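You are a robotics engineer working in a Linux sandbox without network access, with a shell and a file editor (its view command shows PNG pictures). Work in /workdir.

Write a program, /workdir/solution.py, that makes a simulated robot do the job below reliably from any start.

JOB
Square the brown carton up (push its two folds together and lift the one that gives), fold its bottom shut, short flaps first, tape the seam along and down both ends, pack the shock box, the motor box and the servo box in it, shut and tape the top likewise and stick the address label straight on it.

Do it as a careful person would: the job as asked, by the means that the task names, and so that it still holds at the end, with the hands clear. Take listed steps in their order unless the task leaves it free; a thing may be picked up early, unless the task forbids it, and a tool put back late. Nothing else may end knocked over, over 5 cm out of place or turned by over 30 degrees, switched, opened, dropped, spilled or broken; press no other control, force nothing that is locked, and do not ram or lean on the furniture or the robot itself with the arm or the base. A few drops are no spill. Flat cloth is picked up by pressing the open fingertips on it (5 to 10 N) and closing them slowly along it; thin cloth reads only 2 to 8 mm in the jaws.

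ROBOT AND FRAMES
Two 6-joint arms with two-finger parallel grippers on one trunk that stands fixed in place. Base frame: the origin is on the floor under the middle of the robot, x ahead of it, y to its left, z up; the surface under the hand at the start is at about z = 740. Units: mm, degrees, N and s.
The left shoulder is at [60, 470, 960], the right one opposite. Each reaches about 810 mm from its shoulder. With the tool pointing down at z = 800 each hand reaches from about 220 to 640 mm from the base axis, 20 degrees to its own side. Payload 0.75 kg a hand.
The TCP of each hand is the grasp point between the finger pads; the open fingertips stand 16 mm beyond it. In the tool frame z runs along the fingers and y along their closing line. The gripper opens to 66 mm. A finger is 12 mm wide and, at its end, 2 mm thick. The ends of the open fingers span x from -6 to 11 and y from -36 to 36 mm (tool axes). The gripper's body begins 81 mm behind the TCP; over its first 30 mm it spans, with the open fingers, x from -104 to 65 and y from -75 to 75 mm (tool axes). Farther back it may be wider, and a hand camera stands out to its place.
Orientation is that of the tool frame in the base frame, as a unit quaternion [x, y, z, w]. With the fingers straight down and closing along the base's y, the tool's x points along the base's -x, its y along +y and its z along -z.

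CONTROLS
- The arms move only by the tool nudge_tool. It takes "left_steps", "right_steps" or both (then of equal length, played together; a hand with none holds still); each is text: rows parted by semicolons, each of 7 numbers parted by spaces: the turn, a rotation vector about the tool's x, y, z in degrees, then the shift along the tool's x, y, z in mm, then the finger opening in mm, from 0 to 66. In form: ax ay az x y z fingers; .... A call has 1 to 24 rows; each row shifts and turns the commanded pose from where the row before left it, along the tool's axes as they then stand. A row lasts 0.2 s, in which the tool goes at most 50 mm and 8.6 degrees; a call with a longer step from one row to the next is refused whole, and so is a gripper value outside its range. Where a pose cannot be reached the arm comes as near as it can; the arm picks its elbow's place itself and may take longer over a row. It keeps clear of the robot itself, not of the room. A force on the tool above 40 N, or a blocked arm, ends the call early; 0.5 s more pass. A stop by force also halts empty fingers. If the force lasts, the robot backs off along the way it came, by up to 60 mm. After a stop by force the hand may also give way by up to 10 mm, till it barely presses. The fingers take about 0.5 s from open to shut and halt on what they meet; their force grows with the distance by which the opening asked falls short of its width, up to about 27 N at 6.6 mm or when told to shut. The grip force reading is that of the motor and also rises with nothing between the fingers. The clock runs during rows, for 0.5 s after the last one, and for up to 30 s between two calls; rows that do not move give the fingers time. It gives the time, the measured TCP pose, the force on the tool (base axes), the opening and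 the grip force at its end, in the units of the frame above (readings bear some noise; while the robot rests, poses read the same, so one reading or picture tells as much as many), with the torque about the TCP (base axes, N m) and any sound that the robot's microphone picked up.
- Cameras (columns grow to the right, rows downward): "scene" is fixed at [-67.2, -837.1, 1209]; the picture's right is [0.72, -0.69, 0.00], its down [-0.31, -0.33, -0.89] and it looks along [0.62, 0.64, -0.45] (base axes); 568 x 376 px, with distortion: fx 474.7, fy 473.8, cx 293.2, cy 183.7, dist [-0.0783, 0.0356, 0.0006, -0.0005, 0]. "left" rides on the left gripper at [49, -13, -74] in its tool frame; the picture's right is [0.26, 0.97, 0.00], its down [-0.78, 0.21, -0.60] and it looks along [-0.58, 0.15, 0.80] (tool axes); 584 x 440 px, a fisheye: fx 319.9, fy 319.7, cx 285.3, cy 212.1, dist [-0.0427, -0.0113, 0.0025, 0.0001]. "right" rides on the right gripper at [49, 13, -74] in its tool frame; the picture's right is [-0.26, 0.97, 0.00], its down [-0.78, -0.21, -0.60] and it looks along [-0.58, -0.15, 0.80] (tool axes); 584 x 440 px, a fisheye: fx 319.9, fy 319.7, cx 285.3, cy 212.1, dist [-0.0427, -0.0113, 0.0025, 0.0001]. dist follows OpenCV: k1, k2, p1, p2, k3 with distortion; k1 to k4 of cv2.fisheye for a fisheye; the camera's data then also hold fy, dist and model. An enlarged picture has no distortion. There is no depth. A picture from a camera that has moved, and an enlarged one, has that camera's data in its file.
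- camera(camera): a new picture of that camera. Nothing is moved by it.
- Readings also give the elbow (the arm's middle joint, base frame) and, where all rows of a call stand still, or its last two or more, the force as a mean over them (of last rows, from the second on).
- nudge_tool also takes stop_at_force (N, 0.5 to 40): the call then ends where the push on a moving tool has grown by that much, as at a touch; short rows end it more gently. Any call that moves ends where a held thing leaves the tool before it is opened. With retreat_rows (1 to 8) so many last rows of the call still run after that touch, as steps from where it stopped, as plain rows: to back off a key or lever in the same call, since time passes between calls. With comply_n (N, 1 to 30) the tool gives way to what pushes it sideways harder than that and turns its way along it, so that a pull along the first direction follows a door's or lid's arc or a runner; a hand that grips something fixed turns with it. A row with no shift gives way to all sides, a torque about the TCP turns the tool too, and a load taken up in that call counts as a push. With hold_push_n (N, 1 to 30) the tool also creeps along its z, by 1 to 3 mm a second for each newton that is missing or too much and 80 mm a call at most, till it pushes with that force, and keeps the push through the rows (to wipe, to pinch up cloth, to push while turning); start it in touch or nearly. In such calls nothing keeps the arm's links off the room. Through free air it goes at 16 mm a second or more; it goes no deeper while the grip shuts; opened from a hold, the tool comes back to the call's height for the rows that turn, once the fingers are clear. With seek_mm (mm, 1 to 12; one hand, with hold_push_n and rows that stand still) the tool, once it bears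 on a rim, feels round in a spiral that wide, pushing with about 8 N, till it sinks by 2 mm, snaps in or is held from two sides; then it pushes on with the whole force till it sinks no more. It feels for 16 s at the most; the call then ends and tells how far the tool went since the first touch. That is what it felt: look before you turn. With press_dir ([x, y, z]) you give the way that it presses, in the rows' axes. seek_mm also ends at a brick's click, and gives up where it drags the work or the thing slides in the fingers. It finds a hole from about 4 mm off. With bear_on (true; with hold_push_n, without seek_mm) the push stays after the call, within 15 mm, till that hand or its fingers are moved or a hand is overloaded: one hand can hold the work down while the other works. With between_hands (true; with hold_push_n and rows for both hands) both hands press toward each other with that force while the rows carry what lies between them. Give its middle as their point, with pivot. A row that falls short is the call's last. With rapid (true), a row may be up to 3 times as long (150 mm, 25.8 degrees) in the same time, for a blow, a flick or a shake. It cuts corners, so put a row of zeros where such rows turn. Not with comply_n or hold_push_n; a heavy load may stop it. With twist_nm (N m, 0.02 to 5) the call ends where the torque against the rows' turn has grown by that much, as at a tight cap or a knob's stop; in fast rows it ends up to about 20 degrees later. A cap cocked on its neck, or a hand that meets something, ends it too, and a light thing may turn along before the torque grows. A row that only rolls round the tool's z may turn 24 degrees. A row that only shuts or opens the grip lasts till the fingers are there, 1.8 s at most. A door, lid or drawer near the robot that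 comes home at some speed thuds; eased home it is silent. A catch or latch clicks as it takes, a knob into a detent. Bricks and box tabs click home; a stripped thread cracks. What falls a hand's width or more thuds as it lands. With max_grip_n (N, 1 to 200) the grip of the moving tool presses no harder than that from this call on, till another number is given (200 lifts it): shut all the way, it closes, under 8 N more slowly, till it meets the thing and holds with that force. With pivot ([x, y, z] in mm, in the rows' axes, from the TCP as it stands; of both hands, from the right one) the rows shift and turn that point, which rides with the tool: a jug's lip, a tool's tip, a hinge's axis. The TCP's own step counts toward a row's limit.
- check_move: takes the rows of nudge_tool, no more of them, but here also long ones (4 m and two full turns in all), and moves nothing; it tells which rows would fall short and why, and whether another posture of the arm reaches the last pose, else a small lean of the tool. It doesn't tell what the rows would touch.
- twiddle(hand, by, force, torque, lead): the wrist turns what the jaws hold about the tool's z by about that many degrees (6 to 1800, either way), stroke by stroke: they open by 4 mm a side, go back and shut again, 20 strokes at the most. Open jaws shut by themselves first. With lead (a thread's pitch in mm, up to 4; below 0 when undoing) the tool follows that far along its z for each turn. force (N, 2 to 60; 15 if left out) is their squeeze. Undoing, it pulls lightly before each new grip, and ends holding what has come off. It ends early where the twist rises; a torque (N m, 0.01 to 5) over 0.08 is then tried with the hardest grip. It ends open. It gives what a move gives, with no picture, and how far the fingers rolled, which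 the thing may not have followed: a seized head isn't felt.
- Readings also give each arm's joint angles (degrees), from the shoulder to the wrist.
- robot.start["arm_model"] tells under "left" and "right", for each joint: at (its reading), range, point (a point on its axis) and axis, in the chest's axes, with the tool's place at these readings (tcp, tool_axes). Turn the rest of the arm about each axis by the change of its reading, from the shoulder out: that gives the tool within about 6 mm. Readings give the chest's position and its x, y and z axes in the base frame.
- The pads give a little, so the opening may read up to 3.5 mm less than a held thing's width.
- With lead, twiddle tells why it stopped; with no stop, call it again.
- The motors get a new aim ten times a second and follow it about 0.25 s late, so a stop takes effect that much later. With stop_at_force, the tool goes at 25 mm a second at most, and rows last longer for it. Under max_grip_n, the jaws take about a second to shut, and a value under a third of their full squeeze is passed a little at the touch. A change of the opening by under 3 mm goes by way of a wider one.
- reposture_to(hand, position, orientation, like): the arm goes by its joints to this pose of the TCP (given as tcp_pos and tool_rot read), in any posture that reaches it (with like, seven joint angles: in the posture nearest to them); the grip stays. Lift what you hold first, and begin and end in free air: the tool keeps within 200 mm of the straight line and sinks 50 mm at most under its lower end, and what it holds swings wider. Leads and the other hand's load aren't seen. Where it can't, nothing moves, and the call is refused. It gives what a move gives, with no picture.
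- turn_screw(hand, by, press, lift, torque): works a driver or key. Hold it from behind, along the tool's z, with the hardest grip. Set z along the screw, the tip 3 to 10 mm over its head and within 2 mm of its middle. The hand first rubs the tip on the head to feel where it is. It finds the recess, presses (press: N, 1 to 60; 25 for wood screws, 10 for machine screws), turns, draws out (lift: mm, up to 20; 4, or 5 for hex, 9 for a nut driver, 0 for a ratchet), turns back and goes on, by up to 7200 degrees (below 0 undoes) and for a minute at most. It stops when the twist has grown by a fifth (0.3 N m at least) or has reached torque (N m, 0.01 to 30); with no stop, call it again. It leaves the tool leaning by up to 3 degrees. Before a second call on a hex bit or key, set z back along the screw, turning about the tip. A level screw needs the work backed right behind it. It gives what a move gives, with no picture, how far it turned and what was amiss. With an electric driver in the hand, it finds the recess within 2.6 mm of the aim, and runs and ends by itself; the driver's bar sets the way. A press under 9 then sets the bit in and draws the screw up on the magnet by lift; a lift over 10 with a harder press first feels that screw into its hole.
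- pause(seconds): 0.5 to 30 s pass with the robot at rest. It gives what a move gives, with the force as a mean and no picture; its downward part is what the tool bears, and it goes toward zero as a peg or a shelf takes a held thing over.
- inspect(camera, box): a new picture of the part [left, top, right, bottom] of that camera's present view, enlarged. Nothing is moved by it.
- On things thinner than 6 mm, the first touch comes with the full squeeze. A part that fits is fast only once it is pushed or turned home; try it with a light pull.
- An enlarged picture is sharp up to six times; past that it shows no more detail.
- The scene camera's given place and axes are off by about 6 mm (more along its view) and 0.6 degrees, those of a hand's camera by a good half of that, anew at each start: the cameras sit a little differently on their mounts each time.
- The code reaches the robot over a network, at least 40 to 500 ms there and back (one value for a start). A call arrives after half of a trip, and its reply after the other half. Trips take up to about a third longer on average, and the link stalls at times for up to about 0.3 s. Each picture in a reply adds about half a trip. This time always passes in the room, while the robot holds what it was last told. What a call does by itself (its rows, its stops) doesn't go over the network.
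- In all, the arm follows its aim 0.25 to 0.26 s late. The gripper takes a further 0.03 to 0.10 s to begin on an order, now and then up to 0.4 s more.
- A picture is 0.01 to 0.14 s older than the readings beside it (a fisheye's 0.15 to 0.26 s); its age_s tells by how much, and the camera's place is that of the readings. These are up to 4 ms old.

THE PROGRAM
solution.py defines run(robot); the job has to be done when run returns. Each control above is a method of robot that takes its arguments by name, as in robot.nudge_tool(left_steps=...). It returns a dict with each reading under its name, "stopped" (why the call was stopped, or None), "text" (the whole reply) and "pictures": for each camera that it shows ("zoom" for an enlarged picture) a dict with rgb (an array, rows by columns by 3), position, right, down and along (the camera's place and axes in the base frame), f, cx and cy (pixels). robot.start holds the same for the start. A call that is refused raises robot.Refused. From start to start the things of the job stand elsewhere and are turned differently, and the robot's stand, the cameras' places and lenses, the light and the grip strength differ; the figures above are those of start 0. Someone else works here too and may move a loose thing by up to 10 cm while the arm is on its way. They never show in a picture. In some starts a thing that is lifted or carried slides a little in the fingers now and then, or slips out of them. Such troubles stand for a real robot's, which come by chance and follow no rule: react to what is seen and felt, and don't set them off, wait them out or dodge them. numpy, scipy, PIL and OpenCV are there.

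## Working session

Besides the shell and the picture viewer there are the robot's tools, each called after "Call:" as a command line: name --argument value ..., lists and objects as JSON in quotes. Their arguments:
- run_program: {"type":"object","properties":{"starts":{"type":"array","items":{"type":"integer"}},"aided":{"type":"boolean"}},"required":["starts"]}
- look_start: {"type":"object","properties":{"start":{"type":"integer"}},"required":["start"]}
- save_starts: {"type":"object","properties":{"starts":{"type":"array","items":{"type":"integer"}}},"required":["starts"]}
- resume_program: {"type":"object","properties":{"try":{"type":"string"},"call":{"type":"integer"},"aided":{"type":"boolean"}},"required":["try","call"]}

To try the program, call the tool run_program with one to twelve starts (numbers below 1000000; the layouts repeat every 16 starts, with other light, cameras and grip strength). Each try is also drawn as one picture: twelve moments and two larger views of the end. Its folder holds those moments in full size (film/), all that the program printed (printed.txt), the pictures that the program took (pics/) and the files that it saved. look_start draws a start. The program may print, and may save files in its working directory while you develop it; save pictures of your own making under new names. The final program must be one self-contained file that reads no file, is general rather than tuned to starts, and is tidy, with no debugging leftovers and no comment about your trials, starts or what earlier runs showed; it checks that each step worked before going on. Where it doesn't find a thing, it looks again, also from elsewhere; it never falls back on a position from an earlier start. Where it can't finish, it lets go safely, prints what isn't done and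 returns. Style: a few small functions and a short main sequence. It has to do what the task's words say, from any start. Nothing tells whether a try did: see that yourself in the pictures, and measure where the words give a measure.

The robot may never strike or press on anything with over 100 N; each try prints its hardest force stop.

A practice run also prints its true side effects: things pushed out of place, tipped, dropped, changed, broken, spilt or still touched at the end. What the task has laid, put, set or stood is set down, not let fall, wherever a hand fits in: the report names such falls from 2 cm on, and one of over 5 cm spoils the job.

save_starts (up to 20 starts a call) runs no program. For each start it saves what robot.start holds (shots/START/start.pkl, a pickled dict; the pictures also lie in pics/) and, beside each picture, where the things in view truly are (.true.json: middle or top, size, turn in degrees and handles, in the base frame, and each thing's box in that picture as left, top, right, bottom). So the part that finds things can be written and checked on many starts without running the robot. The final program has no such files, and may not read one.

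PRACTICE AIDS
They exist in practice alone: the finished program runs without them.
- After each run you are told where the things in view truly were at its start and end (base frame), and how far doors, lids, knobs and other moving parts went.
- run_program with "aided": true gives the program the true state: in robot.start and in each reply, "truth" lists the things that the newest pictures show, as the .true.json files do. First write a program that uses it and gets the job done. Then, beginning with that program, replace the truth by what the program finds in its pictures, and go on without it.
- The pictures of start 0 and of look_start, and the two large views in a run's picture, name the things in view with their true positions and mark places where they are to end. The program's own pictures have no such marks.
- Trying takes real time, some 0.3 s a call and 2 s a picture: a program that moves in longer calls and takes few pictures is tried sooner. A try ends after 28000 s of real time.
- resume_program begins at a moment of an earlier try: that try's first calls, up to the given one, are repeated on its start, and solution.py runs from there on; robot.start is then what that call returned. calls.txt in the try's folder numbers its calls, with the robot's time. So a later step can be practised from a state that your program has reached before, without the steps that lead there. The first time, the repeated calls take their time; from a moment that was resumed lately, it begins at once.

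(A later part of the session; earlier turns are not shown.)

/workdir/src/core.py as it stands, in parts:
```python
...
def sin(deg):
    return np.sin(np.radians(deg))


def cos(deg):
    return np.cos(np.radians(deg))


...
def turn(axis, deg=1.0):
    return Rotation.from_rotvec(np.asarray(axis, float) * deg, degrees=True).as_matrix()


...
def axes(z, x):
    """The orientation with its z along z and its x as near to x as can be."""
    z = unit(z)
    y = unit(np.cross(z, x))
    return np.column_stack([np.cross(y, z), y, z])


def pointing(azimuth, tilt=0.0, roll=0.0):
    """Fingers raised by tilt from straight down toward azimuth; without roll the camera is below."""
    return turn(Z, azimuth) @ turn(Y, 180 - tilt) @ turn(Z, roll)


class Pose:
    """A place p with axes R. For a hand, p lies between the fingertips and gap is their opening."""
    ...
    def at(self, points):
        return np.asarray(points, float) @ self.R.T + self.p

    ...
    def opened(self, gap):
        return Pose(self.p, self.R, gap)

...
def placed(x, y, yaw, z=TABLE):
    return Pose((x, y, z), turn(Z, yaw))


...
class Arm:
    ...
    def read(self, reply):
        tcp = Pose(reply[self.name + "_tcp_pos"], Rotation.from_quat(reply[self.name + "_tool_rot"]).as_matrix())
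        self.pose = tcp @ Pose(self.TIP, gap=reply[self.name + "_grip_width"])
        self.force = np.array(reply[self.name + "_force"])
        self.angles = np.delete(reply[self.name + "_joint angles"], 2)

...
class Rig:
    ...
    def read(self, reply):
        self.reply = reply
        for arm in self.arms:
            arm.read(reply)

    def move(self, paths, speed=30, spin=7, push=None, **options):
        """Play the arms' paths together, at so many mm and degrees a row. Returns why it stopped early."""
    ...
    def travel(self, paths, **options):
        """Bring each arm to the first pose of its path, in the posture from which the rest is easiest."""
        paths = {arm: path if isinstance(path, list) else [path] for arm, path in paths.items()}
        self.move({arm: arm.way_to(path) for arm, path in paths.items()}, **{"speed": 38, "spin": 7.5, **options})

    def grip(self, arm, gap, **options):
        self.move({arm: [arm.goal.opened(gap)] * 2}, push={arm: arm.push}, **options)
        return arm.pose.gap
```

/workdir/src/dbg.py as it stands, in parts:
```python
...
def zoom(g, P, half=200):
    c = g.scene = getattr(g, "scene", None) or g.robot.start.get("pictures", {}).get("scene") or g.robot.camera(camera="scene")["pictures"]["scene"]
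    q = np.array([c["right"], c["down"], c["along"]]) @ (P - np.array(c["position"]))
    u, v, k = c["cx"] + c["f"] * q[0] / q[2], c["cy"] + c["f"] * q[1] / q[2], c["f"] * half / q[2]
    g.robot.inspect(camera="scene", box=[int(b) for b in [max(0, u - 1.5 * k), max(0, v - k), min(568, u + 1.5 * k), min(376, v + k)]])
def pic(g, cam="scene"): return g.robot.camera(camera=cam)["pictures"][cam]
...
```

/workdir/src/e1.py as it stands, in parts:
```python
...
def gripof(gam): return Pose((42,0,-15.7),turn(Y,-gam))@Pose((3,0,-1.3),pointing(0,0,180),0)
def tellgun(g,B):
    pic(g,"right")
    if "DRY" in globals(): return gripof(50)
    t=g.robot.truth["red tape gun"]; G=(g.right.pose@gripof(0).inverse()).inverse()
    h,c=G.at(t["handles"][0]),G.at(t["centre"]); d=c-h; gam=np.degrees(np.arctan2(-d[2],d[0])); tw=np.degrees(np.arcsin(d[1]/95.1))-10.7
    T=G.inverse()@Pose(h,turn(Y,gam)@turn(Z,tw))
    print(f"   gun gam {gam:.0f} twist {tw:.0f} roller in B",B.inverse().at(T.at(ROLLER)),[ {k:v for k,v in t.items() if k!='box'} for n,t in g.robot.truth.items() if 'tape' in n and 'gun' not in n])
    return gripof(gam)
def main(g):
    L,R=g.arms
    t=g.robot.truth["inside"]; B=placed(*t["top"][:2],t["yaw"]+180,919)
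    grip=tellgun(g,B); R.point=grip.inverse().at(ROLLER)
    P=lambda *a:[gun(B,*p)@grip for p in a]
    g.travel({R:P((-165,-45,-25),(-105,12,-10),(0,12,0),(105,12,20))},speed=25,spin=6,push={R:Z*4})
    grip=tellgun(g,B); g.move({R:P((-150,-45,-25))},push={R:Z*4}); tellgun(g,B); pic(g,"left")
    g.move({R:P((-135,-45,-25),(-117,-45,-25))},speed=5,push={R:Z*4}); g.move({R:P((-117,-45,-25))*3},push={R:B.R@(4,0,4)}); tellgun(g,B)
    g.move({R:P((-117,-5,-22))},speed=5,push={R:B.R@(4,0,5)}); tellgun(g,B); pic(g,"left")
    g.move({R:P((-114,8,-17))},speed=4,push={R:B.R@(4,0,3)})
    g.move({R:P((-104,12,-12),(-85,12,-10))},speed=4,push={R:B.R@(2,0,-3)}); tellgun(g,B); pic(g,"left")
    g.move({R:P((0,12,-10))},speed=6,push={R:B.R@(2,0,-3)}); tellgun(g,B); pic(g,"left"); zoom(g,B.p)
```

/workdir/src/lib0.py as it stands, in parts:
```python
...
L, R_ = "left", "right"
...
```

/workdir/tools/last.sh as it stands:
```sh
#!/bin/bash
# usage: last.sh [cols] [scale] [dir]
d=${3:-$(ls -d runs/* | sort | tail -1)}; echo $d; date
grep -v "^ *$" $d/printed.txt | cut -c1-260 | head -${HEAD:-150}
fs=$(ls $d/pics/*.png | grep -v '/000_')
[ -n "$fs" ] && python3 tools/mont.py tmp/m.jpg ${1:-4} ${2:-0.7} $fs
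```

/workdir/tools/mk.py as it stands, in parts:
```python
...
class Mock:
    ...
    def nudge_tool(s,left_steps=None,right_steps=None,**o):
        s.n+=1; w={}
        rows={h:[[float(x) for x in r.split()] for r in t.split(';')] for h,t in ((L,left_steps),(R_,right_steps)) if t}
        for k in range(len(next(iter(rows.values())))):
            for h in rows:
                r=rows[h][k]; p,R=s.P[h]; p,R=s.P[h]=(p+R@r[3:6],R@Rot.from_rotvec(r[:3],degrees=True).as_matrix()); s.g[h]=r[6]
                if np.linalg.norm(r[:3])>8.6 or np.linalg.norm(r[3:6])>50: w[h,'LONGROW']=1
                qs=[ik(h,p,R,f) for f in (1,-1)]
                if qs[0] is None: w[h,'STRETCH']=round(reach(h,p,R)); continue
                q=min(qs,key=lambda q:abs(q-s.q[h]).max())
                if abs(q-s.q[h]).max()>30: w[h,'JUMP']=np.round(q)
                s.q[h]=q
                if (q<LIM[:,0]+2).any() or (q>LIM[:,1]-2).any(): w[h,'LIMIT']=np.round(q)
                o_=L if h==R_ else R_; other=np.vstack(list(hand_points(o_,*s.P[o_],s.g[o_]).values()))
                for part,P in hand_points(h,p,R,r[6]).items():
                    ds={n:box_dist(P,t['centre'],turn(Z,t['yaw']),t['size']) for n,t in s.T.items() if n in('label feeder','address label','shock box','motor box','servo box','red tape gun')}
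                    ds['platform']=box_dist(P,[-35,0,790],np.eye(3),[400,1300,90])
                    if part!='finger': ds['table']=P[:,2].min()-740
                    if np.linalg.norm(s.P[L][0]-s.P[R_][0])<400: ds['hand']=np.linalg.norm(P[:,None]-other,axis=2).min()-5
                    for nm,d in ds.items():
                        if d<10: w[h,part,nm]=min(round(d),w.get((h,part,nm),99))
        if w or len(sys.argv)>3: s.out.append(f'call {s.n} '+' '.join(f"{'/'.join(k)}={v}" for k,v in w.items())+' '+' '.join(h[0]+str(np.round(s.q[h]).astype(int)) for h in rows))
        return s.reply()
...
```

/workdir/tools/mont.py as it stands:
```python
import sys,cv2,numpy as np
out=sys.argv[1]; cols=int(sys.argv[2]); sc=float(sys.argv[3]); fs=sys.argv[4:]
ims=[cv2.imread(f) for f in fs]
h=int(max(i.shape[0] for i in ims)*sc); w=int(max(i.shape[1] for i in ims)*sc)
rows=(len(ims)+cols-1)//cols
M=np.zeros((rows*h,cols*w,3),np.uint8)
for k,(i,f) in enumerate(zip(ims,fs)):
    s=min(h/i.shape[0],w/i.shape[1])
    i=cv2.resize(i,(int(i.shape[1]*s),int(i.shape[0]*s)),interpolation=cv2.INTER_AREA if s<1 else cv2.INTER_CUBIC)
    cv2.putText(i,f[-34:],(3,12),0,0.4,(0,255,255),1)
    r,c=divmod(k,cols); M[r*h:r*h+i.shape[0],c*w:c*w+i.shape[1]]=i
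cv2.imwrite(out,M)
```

View /workdir/tmp/m.jpg

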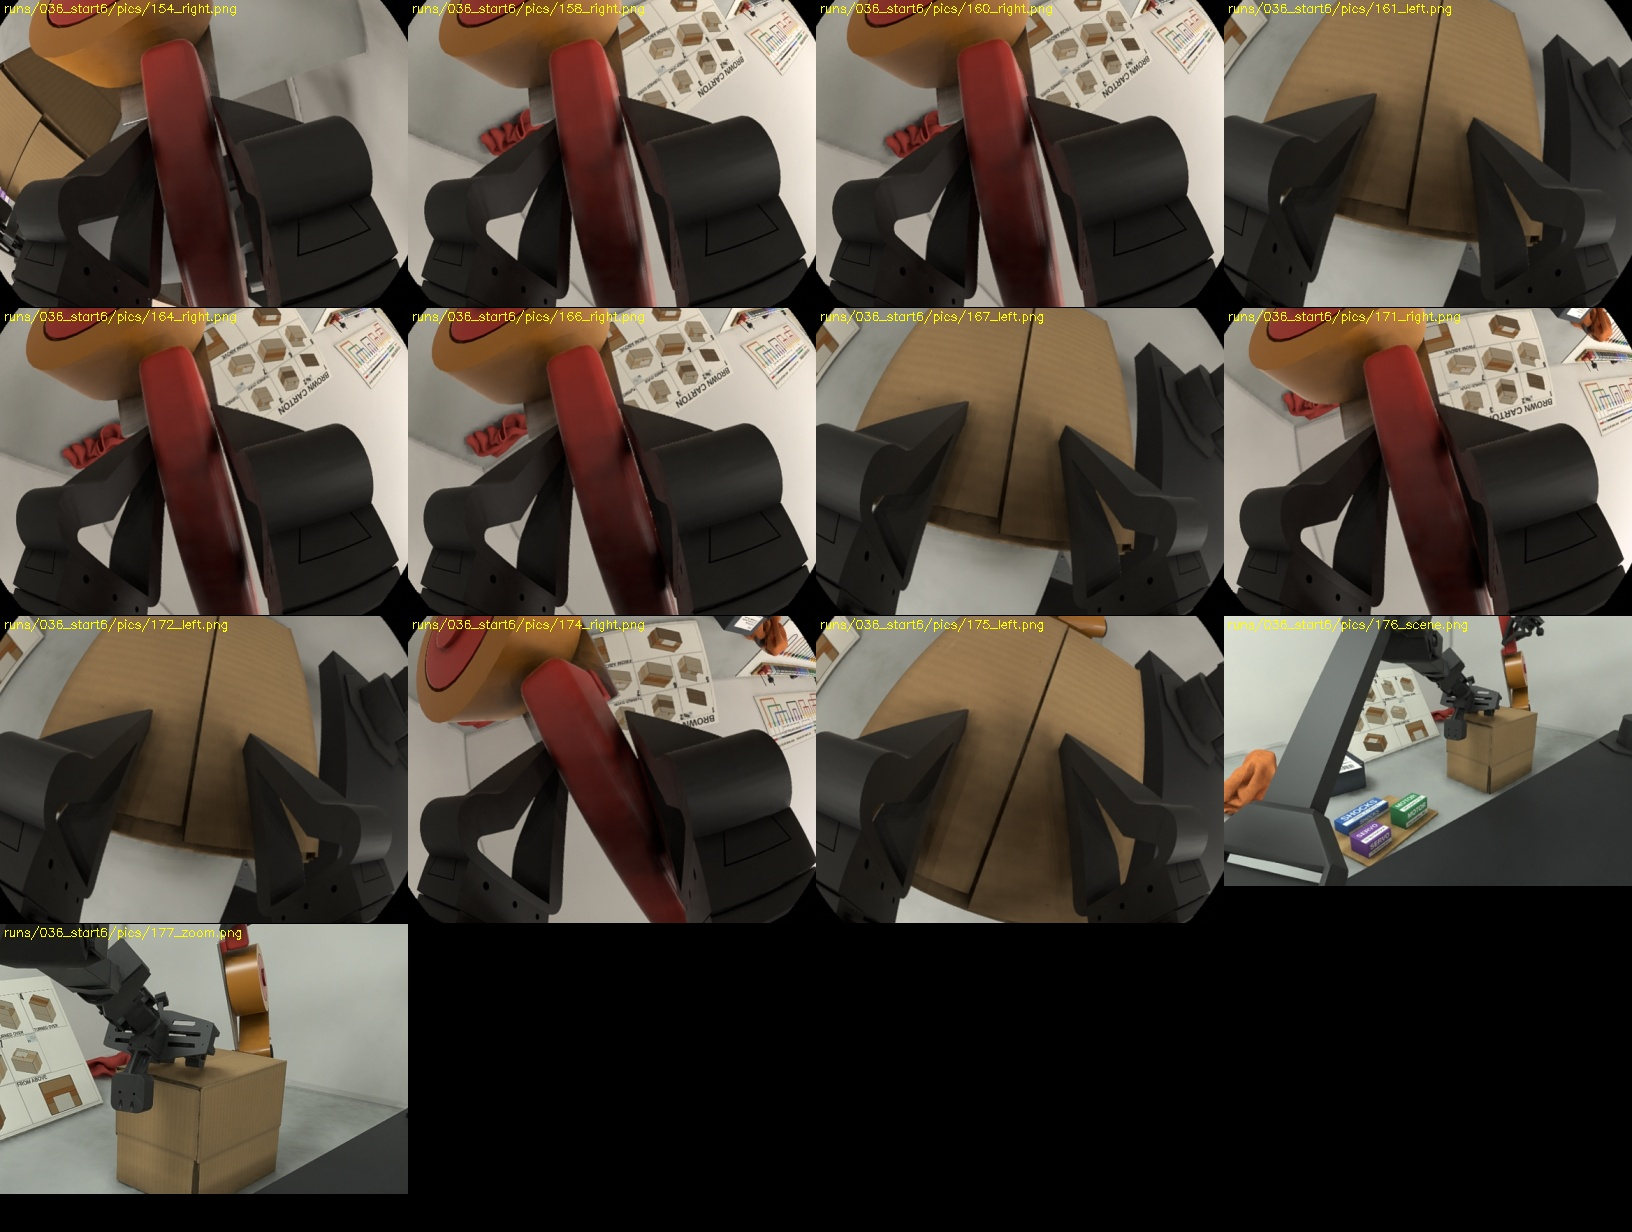

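```bash
cd /workdir; python3 - <<'E'
s=open('src/e1.py').read()
s=s[:s.index("    g.travel({R:P(")]+'''    g.move({R:P((-145,-45,-12))},push={R:Z*4})
    g.move({R:P((-135,-45,-12),(-112,-45,-12))},speed=5,push={R:Z*4}); g.move({R:P((-112,-45,-12))*2},push={R:B.R@(2,0,4)}); tellgun(g,B)
    g.move({R:P((-112,-5,-12))},speed=5,push={R:B.R@(2,0,8)}); tellgun(g,B)
    g.move({R:P((-110,24,-14))},speed=5,push={R:B.R@(2,0,8)}); tellgun(g,B)
    g.move({R:P((-95,22,-18))},speed=4,push={R:B.R@(3,0,6)}); tellgun(g,B)
    g.move({R:P((-90,12,-20),(-75,12,-20))},speed=4,push={R:B.R@(3,0,-4)}); tellgun(g,B); pic(g,"left")
    g.move({R:P((10,12,-20))},speed=6,push={R:B.R@(3,0,-4)}); tellgun(g,B); pic(g,"left"); zoom(g,B.p)
'''
s=s.replace('pic(g,"right")','pic(g)')
open('src/e1.py','w').write(s)
E
python3 tools/mk.py e1.py runs/036_start6:120
```

```text
clear
```

Call:
resume_program --try "runs/036_start6" --call 120 --aided true

```text
start 6: the program ran to its end; ended at 256 s after 20 calls; force stops 0; side effects: parcel back bottom is still touched; tape gun is still touched; picture: runs/037_start6/film.png
truly, at the start (base frame, mm): brown carton middle [503.0, -113.0, 742.0], turned -97.0 degrees; shock box middle [409.0, 196.0, 758.0], turned -77.0 degrees; brown carton inside top [459.0, -108.0, 818.0], turned -97.0 degrees; motor box middle [344.0, 120.0, 767.0], turned -77.0 degrees; servo box middle [319.0, 233.0, 762.0], turned -77.0 degrees; address label middle [585.0, 154.0, 815.0], turned -96.0 degrees; spares board middle [370.0, 177.0, 743.0], turned -77.0 degrees; brown carton left bottom flap middle [423.0, -73.0, 748.0], turned to 0.0 degrees (shut 90.0, open 0.0); brown carton front bottom flap middle [415.0, -103.0, 742.0], turned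 to 0.0 degrees (shut 90.0, open 0.0); brown carton back bottom flap middle [398.0, -252.0, 751.0], turned to 0.0 degrees (shut 90.0, open 0.0); brown carton left wall middle [507.0, -83.0, 748.0], turned to 2.0 degrees (shut 90.0, open 0.0); label feeder middle [611.0, 151.0, 777.0], turned -96.0 degrees; brown carton right bottom flap middle [398.0, -282.0, 744.0], turned to -0.0 degrees (shut 90.0, open 0.0); brown carton back wall middle [486.0, -262.0, 751.0], turned to 178.0 degrees (shut 90.0, open 0.0); brown carton left top flap middle [591.0, -93.0, 748.0], turned to 0.0 degrees (shut 90.0, open 0.0); brown carton front top flap middle [592.0, -124.0, 742.0], turned to 0.0 degrees (shut 90.0, open 0.0)
truly, at the end (base frame, mm): brown carton middle [319.0, -251.0, 866.0], turned -78.0 degrees; shock box middle [409.0, 196.0, 758.0], turned -77.0 degrees; brown carton inside top [394.0, -236.0, 911.0], turned -78.0 degrees; motor box middle [344.0, 120.0, 767.0], turned -77.0 degrees; servo box middle [319.0, 233.0, 762.0], turned -77.0 degrees; address label middle [585.0, 154.0, 815.0], turned -96.0 degrees; brown carton left bottom flap middle [379.0, -172.0, 912.0], turned to 91.1 degrees (shut 90.0, open 0.0); brown carton left wall middle [373.0, -134.0, 866.0], turned to 87.4 degrees (shut 90.0, open 0.0); brown carton front bottom flap middle [356.0, -244.0, 917.0], turned to 90.1 degrees (shut 90.0, open 0.0); brown carton back bottom flap middle [433.0, -234.0, 917.0], turned to 90.4 degrees (shut 90.0, open 0.0); red tape gun middle [404.0, -312.0, 1042.0], turned 104.0 degrees; brown carton back wall middle [470.0, -226.0, 866.0], turned to 92.6 degrees (shut 90.0, open 0.0); brown carton right bottom flap middle [410.0, -306.0, 910.0], turned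 to 94.8 degrees (shut 90.0, open 0.0); brown carton left top flap middle [373.0, -134.0, 781.0], turned to -0.9 degrees (shut 90.0, open 0.0); brown carton front top flap middle [319.0, -251.0, 778.0], turned to 1.0 degrees (shut 90.0, open 0.0); brown carton back top flap middle [470.0, -226.0, 778.0], turned to -0.1 degrees (shut 90.0, open 0.0)
truly, parts that move: brown carton left bottom flap turns from 90 (shut) to 0 (open) degrees: 0 at the start, 0 to 91.1 on the way, 91.1 at the end; brown carton front bottom flap turns from 90 (shut) to 0 (open) degrees: 0 at the start, 0 to 90.1 on the way, 90.1 at the end; brown carton back bottom flap turns from 90 (shut) to 0 (open) degrees: 0 at the start, 0 to 90.4 on the way, 90.4 at the end; brown carton left wall turns from 90 (shut) to 0 (open) degrees: 2 at the start, 2 to 87.4 on the way, 87.4 at the end; brown carton right bottom flap turns from 90 (shut) to 0 (open) degrees: -0 at the start, -0 to 94.8 on the way, 94.8 at the end; brown carton back wall turns from 90 (shut) to 0 (open) degrees: 178 at the start, 92.6 to 178 on the way, 92.6 at the end; brown carton left top flap turns from 90 (shut) to 0 (open) degrees: 0 at the start, -1 to 0 on the way, -0.9 at the end; brown carton front top flap turns from 90 (shut) to 0 (open) degrees: 0 at the start, 0 to 1 on the way, 1 at the end
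```

```bash
cd /workdir; tools/last.sh 4 0.7
```

```text
runs/037_start6
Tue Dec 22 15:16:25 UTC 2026
122   T: label[585 154 815]y-96.0t0 carton[ 319 -251  866]y-78.0t90 bbf=90 btf=0 bw=93 fbf=89 ftf=1 in[ 394 -236  911] lbf=91 ltf=-1 lw=87 rbf=95 motor[344 120 767]y-77.0t0 gun[ 446 -480  983]y103.0t89 servo[319 233 762]y-77.0t0 shock[409 196 758]y-77.0t0
   gun gam 42 twist -1 roller in B [-141.3    0.7  -38.4] []
123 main r [454 -442 1052] e[0.3 2.7 -0.7] r[1 1 -1] F[4 -1 -3] g21.5
124 main r [449 -420 1053] e[2.9 -8.  0.8] r[-2 -1 0] F[6 -5 -3] g21.5
125 main r [448 -417 1053] e[1.6 -4.4 0.6] r[-1 0 0] F[6 -3 -2] g21.9 heard: rip
126   T: gun[ 436 -427 1005]y99.0t90
   gun gam 42 twist 1 roller in B [-123.    -2.9  -45. ] []
127 main r [448 -415 1095] e[1.7 -3.2 2.5] r[0 0 -1] F[2 -3 -8] g22.2 heard: rip
128   T: gun[ 436 -426 1047]y94.0t91
   gun gam 43 twist 3 roller in B [-122.3   -5.1   -3.1] []
129 main r [446 -408 1125] e[-1.4 7.9 6.3] r[3 1 -2] F[-3 0 -8] g21.7
130   T: gun[ 433 -412 1075]y97.0t91
   gun gam 43 twist 0 roller in B [-90.4  -7.4  35.9] []
131 main r [445 -403 1116] e[-2.1 10.5 4.9] r[4 1 -1] F[0 1 -2] g21.7
132   T: gun[ 430 -403 1065]y100.0t90
   gun gam 43 twist 0 roller in B [-72.8  -3.3  32.3] []
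133 main r [439 -392 1092] e[-4.9 7.8 -5.5] r[1 2 0] F[5 -2 1] g21.6 heard: rip
134   T: fbf=90 gun[ 424 -391 1042]y104.0t89
   gun gam 43 twist -1 roller in B [-58.1   3.7  12.6] []
136 main r [419 -311 1092] e[-6.9 5.6 -5.7] r[1 2 0] F[0 -1 1] g21.6 heard: rip, rip, rip
137   T: gun[ 404 -312 1042]y104.0t89
   gun gam 43 twist -0 roller in B [22.5  8.3 11.7] []
```

View /workdir/tmp/m.jpg

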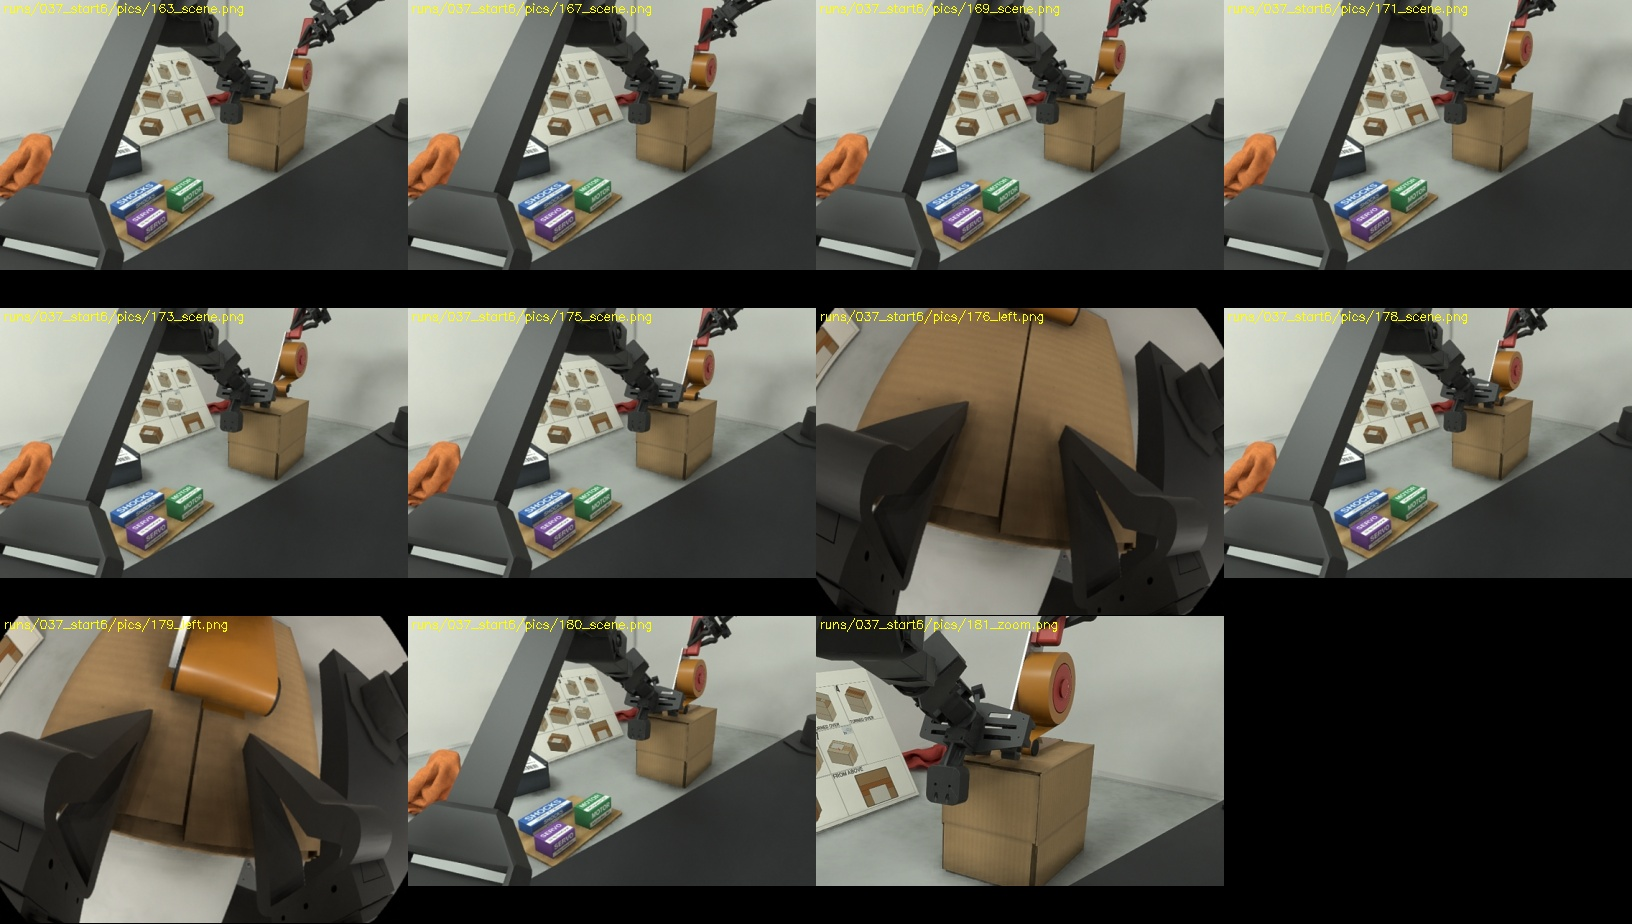

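```bash
cd /workdir; python3 - <<'E'
import cv2,numpy as np,glob
d='runs/037_start6/'
a=cv2.imread(d+'pics/181_zoom.png')[110:260,180:400]; a=cv2.resize(a,None,fx=4,fy=4,interpolation=cv2.INTER_CUBIC)
b=cv2.imread(d+'pics/173_scene.png')[80:155,350:460]; b=cv2.resize(b,None,fx=8,fy=8,interpolation=cv2.INTER_CUBIC)
cv2.imwrite('tmp/m.jpg',np.hstack([a,b]))
print(glob.glob(d+'film/*'))
E
```

```text
['runs/037_start6/film/05_245s.png', 'runs/037_start6/film/04_242s.png', 'runs/037_start6/film/01_231s.png', 'runs/037_start6/film/02_234s.png', 'runs/037_start6/film/11_256s.png', 'runs/037_start6/film/08_250s.png', 'runs/037_start6/film/00_218s.png', 'runs/037_start6/film/06_245s.png', 'runs/037_start6/film/10_256s.png', 'runs/037_start6/film/07_247s.png', 'runs/037_start6/film/03_239s.png', 'runs/037_start6/film/09_255s.png']
```

View /workdir/tmp/m.jpg

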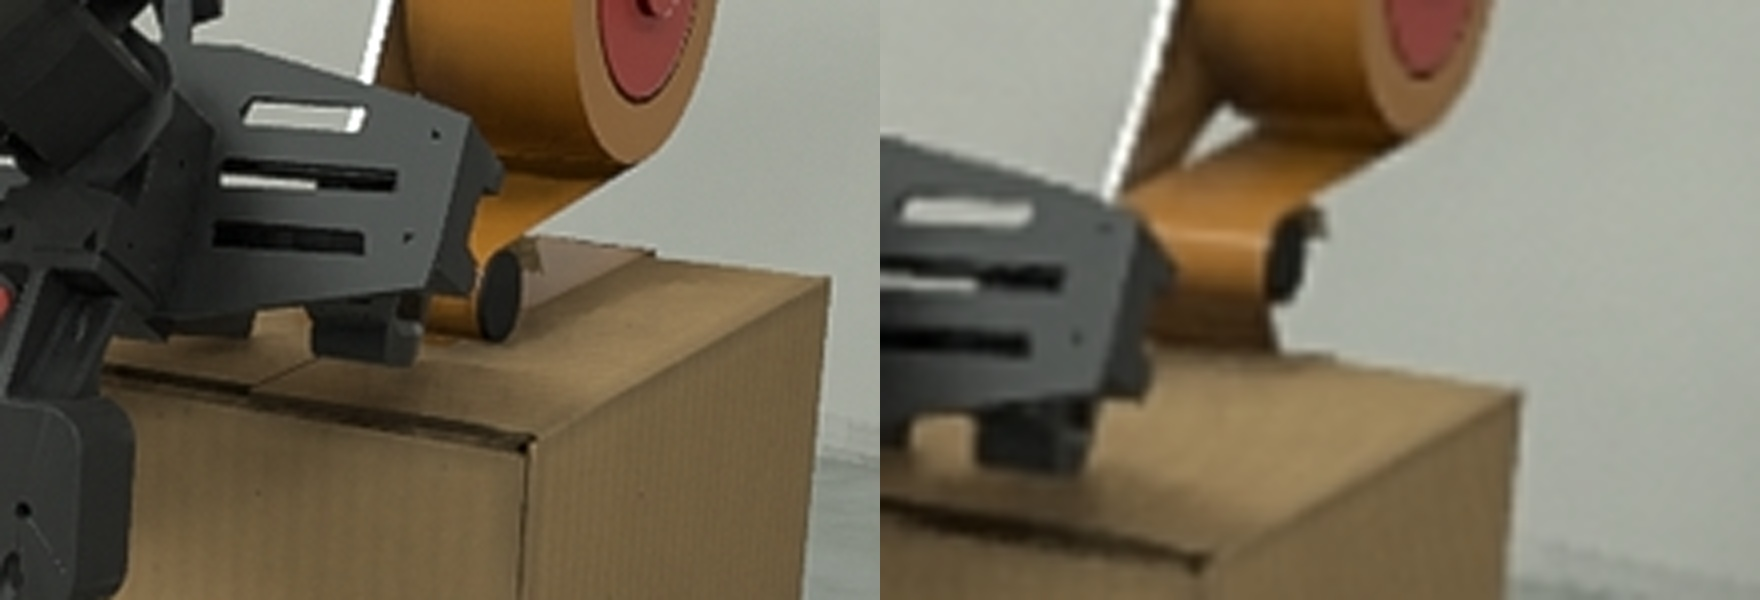

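View /workdir/runs/037_start6/film.png

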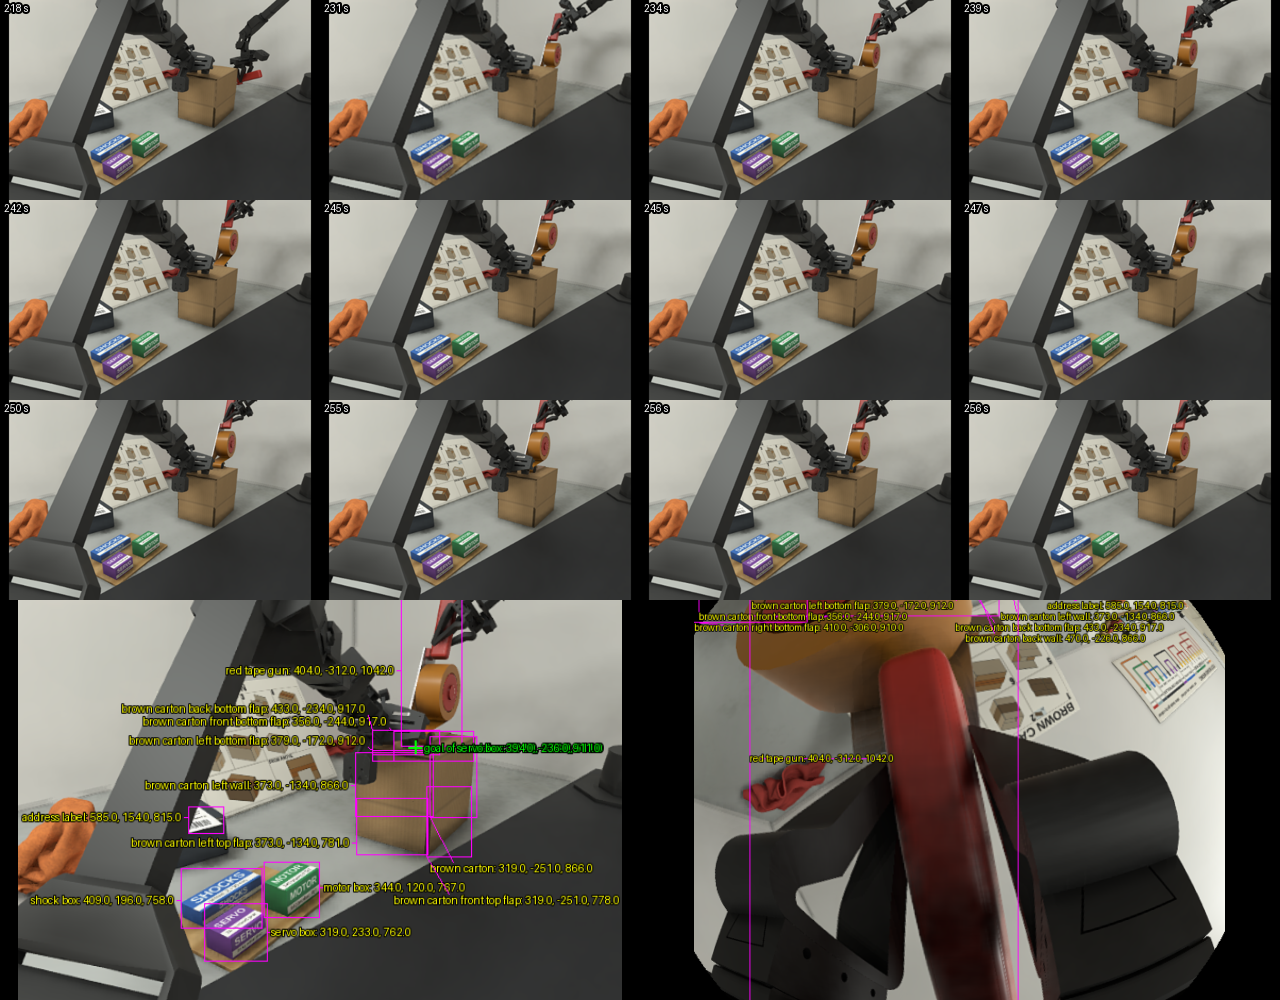

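```bash
cd /workdir; cp src/e1.py src/e1_037.py; python3 - <<'E'
s=open('src/e1.py').read()
s=s[:s.index("    g.move({R:P((-145")]+'''    g.move({L:L.goal+B.R@(10,0,25)},speed=10)
    H=B@Pose((70,60,0),axes((-cos(33)*cos(35),-sin(33),-cos(33)*sin(35)),Z),0)
    g.travel({L:[H+Z*30,H]}); g.move({L:H},speed=8,push={L:-Z*10})
    g.move({R:P((60,12,-5),(95,12,10))},speed=6,push={R:B.R@(0,0,-3)}); tellgun(g,B)
    g.move({R:P((110,16,20),(128,10,28),(130,-10,35))},speed=4,push={R:B.R@(0,0,3)}); tellgun(g,B); zoom(g,B.p)
    g.move({R:P((116,-15,38),(116,-50,42))},speed=4,push={R:B.R@(-2,0,3)}); tellgun(g,B); zoom(g,B.p)
    for lam in (32,22,12):
        u=105+12.5*-sin(lam)+24.5*cos(lam)
        g.move({R:P((u,-50,lam))},speed=6,spin=3,push={R:B.R@(-3,0,3)}); tellgun(g,B); zoom(g,B.at((105,0,-30)),100)
    g.move({R:P((u,-62,12))},speed=4,spin=3,push={R:B.R@(-3,0,3)}); tellgun(g,B)
    g.move({R:P((u+35,-55,12))},speed=6,push={R:Z*4}); tellgun(g,B); zoom(g,B.at((105,0,-30)),100)
'''
open('src/e1.py','w').write(s)
E
tail -1 runs/037_start6/calls.txt; python3 tools/mk.py e1.py runs/037_start6:140 v; sed -i "s/grep -v '\/000_')/grep -v '\/000_' | grep -E \"\${ONLY:-.}\")/" tools/last.sh; cat tools/last.sh
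```

```text
140 256.0 s inspect
call 143 left/finger/red tape gun=7 l[ 59  43  58  40  26 132]
call 144 left/finger/red tape gun=-27 l[ 78  42  62 117 -38  78]
call 145  l[ 78  47  65 112 -36  85]
call 146  r[ 53  -5  90 -29  66  45]
call 147  r[ 60   4  79 -36  76  47]
call 149  r[ 71  29  46 -48  98  39]
call 150  r[ 74  40  35 -53 103  35]
call 153  r[ 74  44  41 -56 102  36]
call 156  r[ 71  30  58 -50  93  44]
call 159  r[ 68  19  71 -45  83  50]
call 162  r[ 63   9  83 -40  72  54]
call 165  r[ 63  10  85 -41  71  55]
call 167  r[ 67  16  74 -40  75  57]
#!/bin/bash
# usage: last.sh [cols] [scale] [dir]
d=${3:-$(ls -d runs/* | sort | tail -1)}; echo $d; date
grep -v "^ *$" $d/printed.txt | cut -c1-260 | head -${HEAD:-150}
fs=$(ls $d/pics/*.png | grep -v '/000_' | grep -E "${ONLY:-.}")
[ -n "$fs" ] && python3 tools/mont.py tmp/m.jpg ${1:-4} ${2:-0.7} $fs
```

Call:
resume_program --try "runs/037_start6" --call 140 --aided true

```text
start 6: the program ran to its end; ended at 302 s after 30 calls; force stops 0; side effects: parcel front bottom is still touched; tape gun is still touched; picture: runs/038_start6/film.png
truly, at the start (base frame, mm): brown carton middle [503.0, -113.0, 742.0], turned -97.0 degrees; shock box middle [409.0, 196.0, 758.0], turned -77.0 degrees; brown carton inside top [459.0, -108.0, 818.0], turned -97.0 degrees; motor box middle [344.0, 120.0, 767.0], turned -77.0 degrees; servo box middle [319.0, 233.0, 762.0], turned -77.0 degrees; address label middle [585.0, 154.0, 815.0], turned -96.0 degrees; spares board middle [370.0, 177.0, 743.0], turned -77.0 degrees; brown carton left bottom flap middle [423.0, -73.0, 748.0], turned to 0.0 degrees (shut 90.0, open 0.0); brown carton front bottom flap middle [415.0, -103.0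, 742.0], turned to 0.0 degrees (shut 90.0, open 0.0); brown carton back bottom flap middle [398.0, -252.0, 751.0], turned to 0.0 degrees (shut 90.0, open 0.0); brown carton left wall middle [507.0, -83.0, 748.0], turned to 2.0 degrees (shut 90.0, open 0.0); label feeder middle [611.0, 151.0, 777.0], turned -96.0 degrees; brown carton right bottom flap middle [398.0, -282.0, 744.0], turned to -0.0 degrees (shut 90.0, open 0.0); brown carton back wall middle [486.0, -262.0, 751.0], turned to 178.0 degrees (shut 90.0, open 0.0); brown carton left top flap middle [591.0, -93.0, 748.0], turned to 0.0 degrees (shut 90.0, open 0.0); brown carton front top flap middle [592.0, -124.0, 742.0], turned to 0.0 degrees (shut 90.0, open 0.0)
truly, at the end (base frame, mm): brown carton middle [317.0, -252.0, 866.0], turned -78.0 degrees; shock box middle [409.0, 196.0, 758.0], turned -77.0 degrees; brown carton inside top [392.0, -237.0, 911.0], turned -78.0 degrees; motor box middle [344.0, 120.0, 767.0], turned -77.0 degrees; servo box middle [319.0, 233.0, 762.0], turned -77.0 degrees; address label middle [585.0, 154.0, 815.0], turned -96.0 degrees; brown carton left bottom flap middle [377.0, -173.0, 913.0], turned to 90.0 degrees (shut 90.0, open 0.0); red tape gun middle [363.0, -97.0, 1014.0], turned -91.0 degrees; brown carton front bottom flap middle [355.0, -244.0, 917.0], turned to 90.3 degrees (shut 90.0, open 0.0); brown carton left wall middle [371.0, -135.0, 866.0], turned to 87.4 degrees (shut 90.0, open 0.0); brown carton back bottom flap middle [431.0, -235.0, 917.0], turned to 90.2 degrees (shut 90.0, open 0.0); brown carton left top flap middle [371.0, -135.0, 781.0], turned to -0.9 degrees (shut 90.0, open 0.0); brown carton right bottom flap middle [409.0, -307.0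, 910.0], turned to 94.7 degrees (shut 90.0, open 0.0); brown carton front top flap middle [319.0, -252.0, 778.0], turned to 1.9 degrees (shut 90.0, open 0.0); brown carton back wall middle [469.0, -227.0, 867.0], turned to 92.6 degrees (shut 90.0, open 0.0); brown carton right wall middle [415.0, -344.0, 867.0], turned to 87.4 degrees (shut 90.0, open 0.0)
truly, parts that move: brown carton left bottom flap turns from 90 (shut) to 0 (open) degrees: 0 at the start, 0 to 91.1 on the way, 90 at the end; brown carton front bottom flap turns from 90 (shut) to 0 (open) degrees: 0 at the start, 0 to 90.3 on the way, 90.3 at the end; brown carton back bottom flap turns from 90 (shut) to 0 (open) degrees: 0 at the start, 0 to 90.4 on the way, 90.2 at the end; brown carton left wall turns from 90 (shut) to 0 (open) degrees: 2 at the start, 2 to 87.4 on the way, 87.4 at the end; brown carton right bottom flap turns from 90 (shut) to 0 (open) degrees: -0 at the start, -0 to 94.8 on the way, 94.7 at the end; brown carton back wall turns from 90 (shut) to 0 (open) degrees: 178 at the start, 92.6 to 178 on the way, 92.6 at the end; brown carton left top flap turns from 90 (shut) to 0 (open) degrees: 0 at the start, -0.9 to 0 on the way, -0.9 at the end; brown carton front top flap turns from 90 (shut) to 0 (open) degrees: 0 at the start, 0 to 2.1 on the way, 1.9 at the end
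```

```bash
cd /workdir; ONLY=zoom tools/last.sh 4 0.75
```

```text
runs/038_start6
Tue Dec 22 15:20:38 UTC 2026
142   T: label[585 154 815]y-96.0t0 carton[ 319 -251  866]y-78.0t90 bbf=90 btf=0 bw=93 fbf=90 ftf=1 in[ 394 -236  911] lbf=91 ltf=-1 lw=87 rbf=95 motor[344 120 767]y-77.0t0 gun[ 404 -312 1042]y104.0t89 servo[319 233 762]y-77.0t0 shock[409 196 758]y-77.0t0
   gun gam 43 twist -0 roller in B [22.5  8.3 11.7] []
143 main l [379 -176 938] e[-3.3 1.1 -9.5] r[1 0 0] F[6 -9 -2] g46.0
144 main l [318 -181 943] e[-3.1 -0.5 -6.2] r[0 0 -1] F[1 -10 -4] g0.0
145 main l [319 -181 926] e[-2. -0.5 6.7] r[-1 0 0] F[0 -2 15] g0.0
146 main r [398 -187 1117] e[-0.1 -3.7 -2.9] r[0 1 -1] F[-2 -4 -1] g22.0 heard: rip, rip, rip
147 main r [388 -141 1119] e[-0.5 -2.3 -4.5] r[0 1 0] F[-1 -6 -2] g22.0 heard: rip
148   T: rw=87 gun[ 380 -170 1078]y-83.0t90
   gun gam 43 twist -2 roller in B [97.6  1.5 12.3] []
149 main r [369 -53 1109] e[-0.7 -0.3 -3.7] r[0 1 0] F[-2 -9 -7] g22.0
150 main r [363 -26 1080] e[-0.9 -0.6 -3.3] r[0 1 0] F[-2 -9 -7] g22.0
151   T: gun[ 358  -70 1053]y-79.0t90
   gun gam 43 twist -2 roller in B [135.8   1.6 -11.9] []
154 main r [357 -16 1045] e[-5.5 2.7 13.6] r[-2 -1 2] F[-2 1 8] g21.7 heard: snap, rip, snap
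155   T: carton[ 318 -252  866]y-78.0t90 in[ 393 -236  911] gun[ 354  -64 1026]y-77.0t90
   gun gam 42 twist -2 roller in B [118.4   3.5 -31.1] []
156   T: gun[ 353  -64 1026]y-77.0t90
157 main r [370 -47 1041] e[1.2 -1.8 -6. ] r[-1 1 -1] F[3 12 -4] g21.9
158   T: carton[ 317 -252  866]y-78.0t90 ftf=2 in[ 392 -236  911] gun[ 363  -89 1013]y-83.0t89
   gun gam 41 twist -3 roller in B [123.6   5.5 -53.5] []
160 main r [373 -72 1056] e[-1.4 0.3 -0.3] r[-1 0 0] F[1 12 1] g21.9
161   T: gun[ 366 -109 1022]y-83.0t89
   gun gam 41 twist -3 roller in B [129.4   6.  -46.5] []
162   T: in[ 392 -237  911]
163 main r [378 -100 1066] e[-2.9 1.6 5. ] r[0 0 0] F[1 11 2] g21.9
164   T: lbf=90 gun[ 370 -129 1026]y-83.0t89
   gun gam 41 twist -2 roller in B [136.4   4.2 -40.6] []
166 main r [380 -99 1063] e[-0.2 3.3 13.8] r[2 -1 0] F[-1 7 10] g22.2
167   T: gun[ 372 -126 1022]y-83.0t90
   gun gam 40 twist -3 roller in B [143.8   0.3 -43.7] []
168 main r [372 -68 1054] e[-0.7 -0.5 -2.2] r[0 0 -1] F[-2 -6 -6] g22.1
169   T: gun[ 363  -97 1014]y-91.0t88
   gun gam 40 twist -3 roller in B [170.7   7.4 -51.5] []
```

View /workdir/tmp/m.jpg

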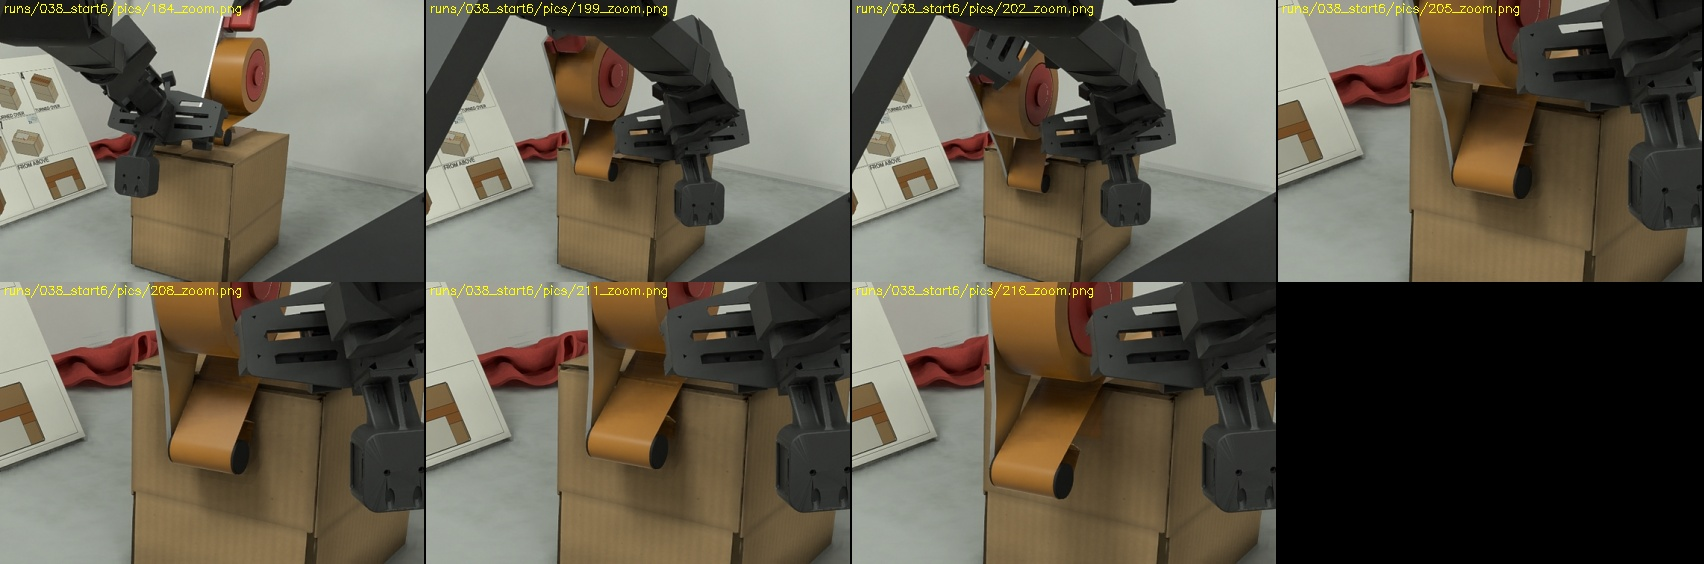

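```bash
cd /workdir; cp src/e1.py src/e1_038.py; python3 - <<'E'
s=open('src/e1.py').read()
s=s[:s.index("    g.move({L:L.goal+B.R")]+'''    g.move({R:P((170,40,12),(0,50,0),(-160,50,-10))},speed=20,push={R:Z*4})
    G=placed(340,-477,-4,769)@gripof(0)@Pose(R=turn(Z,6),gap=0)
    g.travel({R:[G+Z*230,G]},speed=25,spin=6,push={R:Z*4}); tellgun(g,B)
    g.move({R:[G+Z*170]},speed=20,push={R:Z*4}); g.move({R:[G+Z*10,G]},speed=10); pic(g,"right"); g.grip(R,55); g.move({R:G.opened(55)+Z*200}); pic(g,"right"); R.point=np.zeros(3)
    g.move({L:L.goal+B.R@(10,0,35)},speed=10)
    g.travel({L:B@Pose((170,0,20),pointing(180,75,180),66)}); pic(g,"left"); zoom(g,B.at((105,0,-10)),60)
    g.move({L:B@Pose((20,0,90),pointing(180,65,180),66)}); pic(g,"left")
    g.travel({R:B@Pose((-170,0,40),pointing(0,60,180),66)}); pic(g,"right"); g.robot.inspect(camera="right",box=[150,40,410,300])
'''
open('src/e1.py','w').write(s)
E
tail -1 runs/038_start6/calls.txt; python3 tools/mk.py e1.py runs/038_start6:170 v
```

```text
170 301.5 s inspect
call 173  r[  0 -19  97  16  62 -10]
call 174  r[ -9 -17  96  23  65 -19]
call 175  r[  -5  -11  101   10   72 -104]
call 176  r[  -2   -6  108    0   77 -172]
call 178  r[  -2   -3  116    0   65 -172]
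call 179  r[  -2   20  127    0   32 -172]
call 181  r[  -2   20  127    0   32 -172]
call 182  r[  -2   -5  112    0   72 -172]
call 184 left/rail/red tape gun=-11 left/cam/red tape gun=-2 left/finger/red tape gun=-12 l[ 78  40  66 115 -37  80]
call 185 left/rail/red tape gun=-29 left/cam/red tape gun=-29 left/finger/red tape gun=-29 left/motor/red tape gun=-29 left/neck/red tape gun=-7 left/wrist/red tape gun=-17 l[ 53  28 103 134  35  33]
call 188 left/rail/red tape gun=-29 left/cam/red tape gun=-28 left/motor/red tape gun=-29 left/wrist/red tape gun=-28 left/finger/red tape gun=-29 left/neck/red tape gun=-28 left/forearm/red tape gun=0 left/housing/red tape gun=-28 l[ 60  51  38  34  30 142]
call 190  r[ -12   14  102  -92  -47 -142]
call 191  r[ -16   21   99 -130  -96 -130]
```

```bash
cd /workdir; sed -i "s/'servo box','red tape gun')}/'servo box','red tape gun') and t['centre'][2]<830}/" tools/mk.py; python3 tools/mk.py e1.py runs/038_start6:170
```

```text
clear
```

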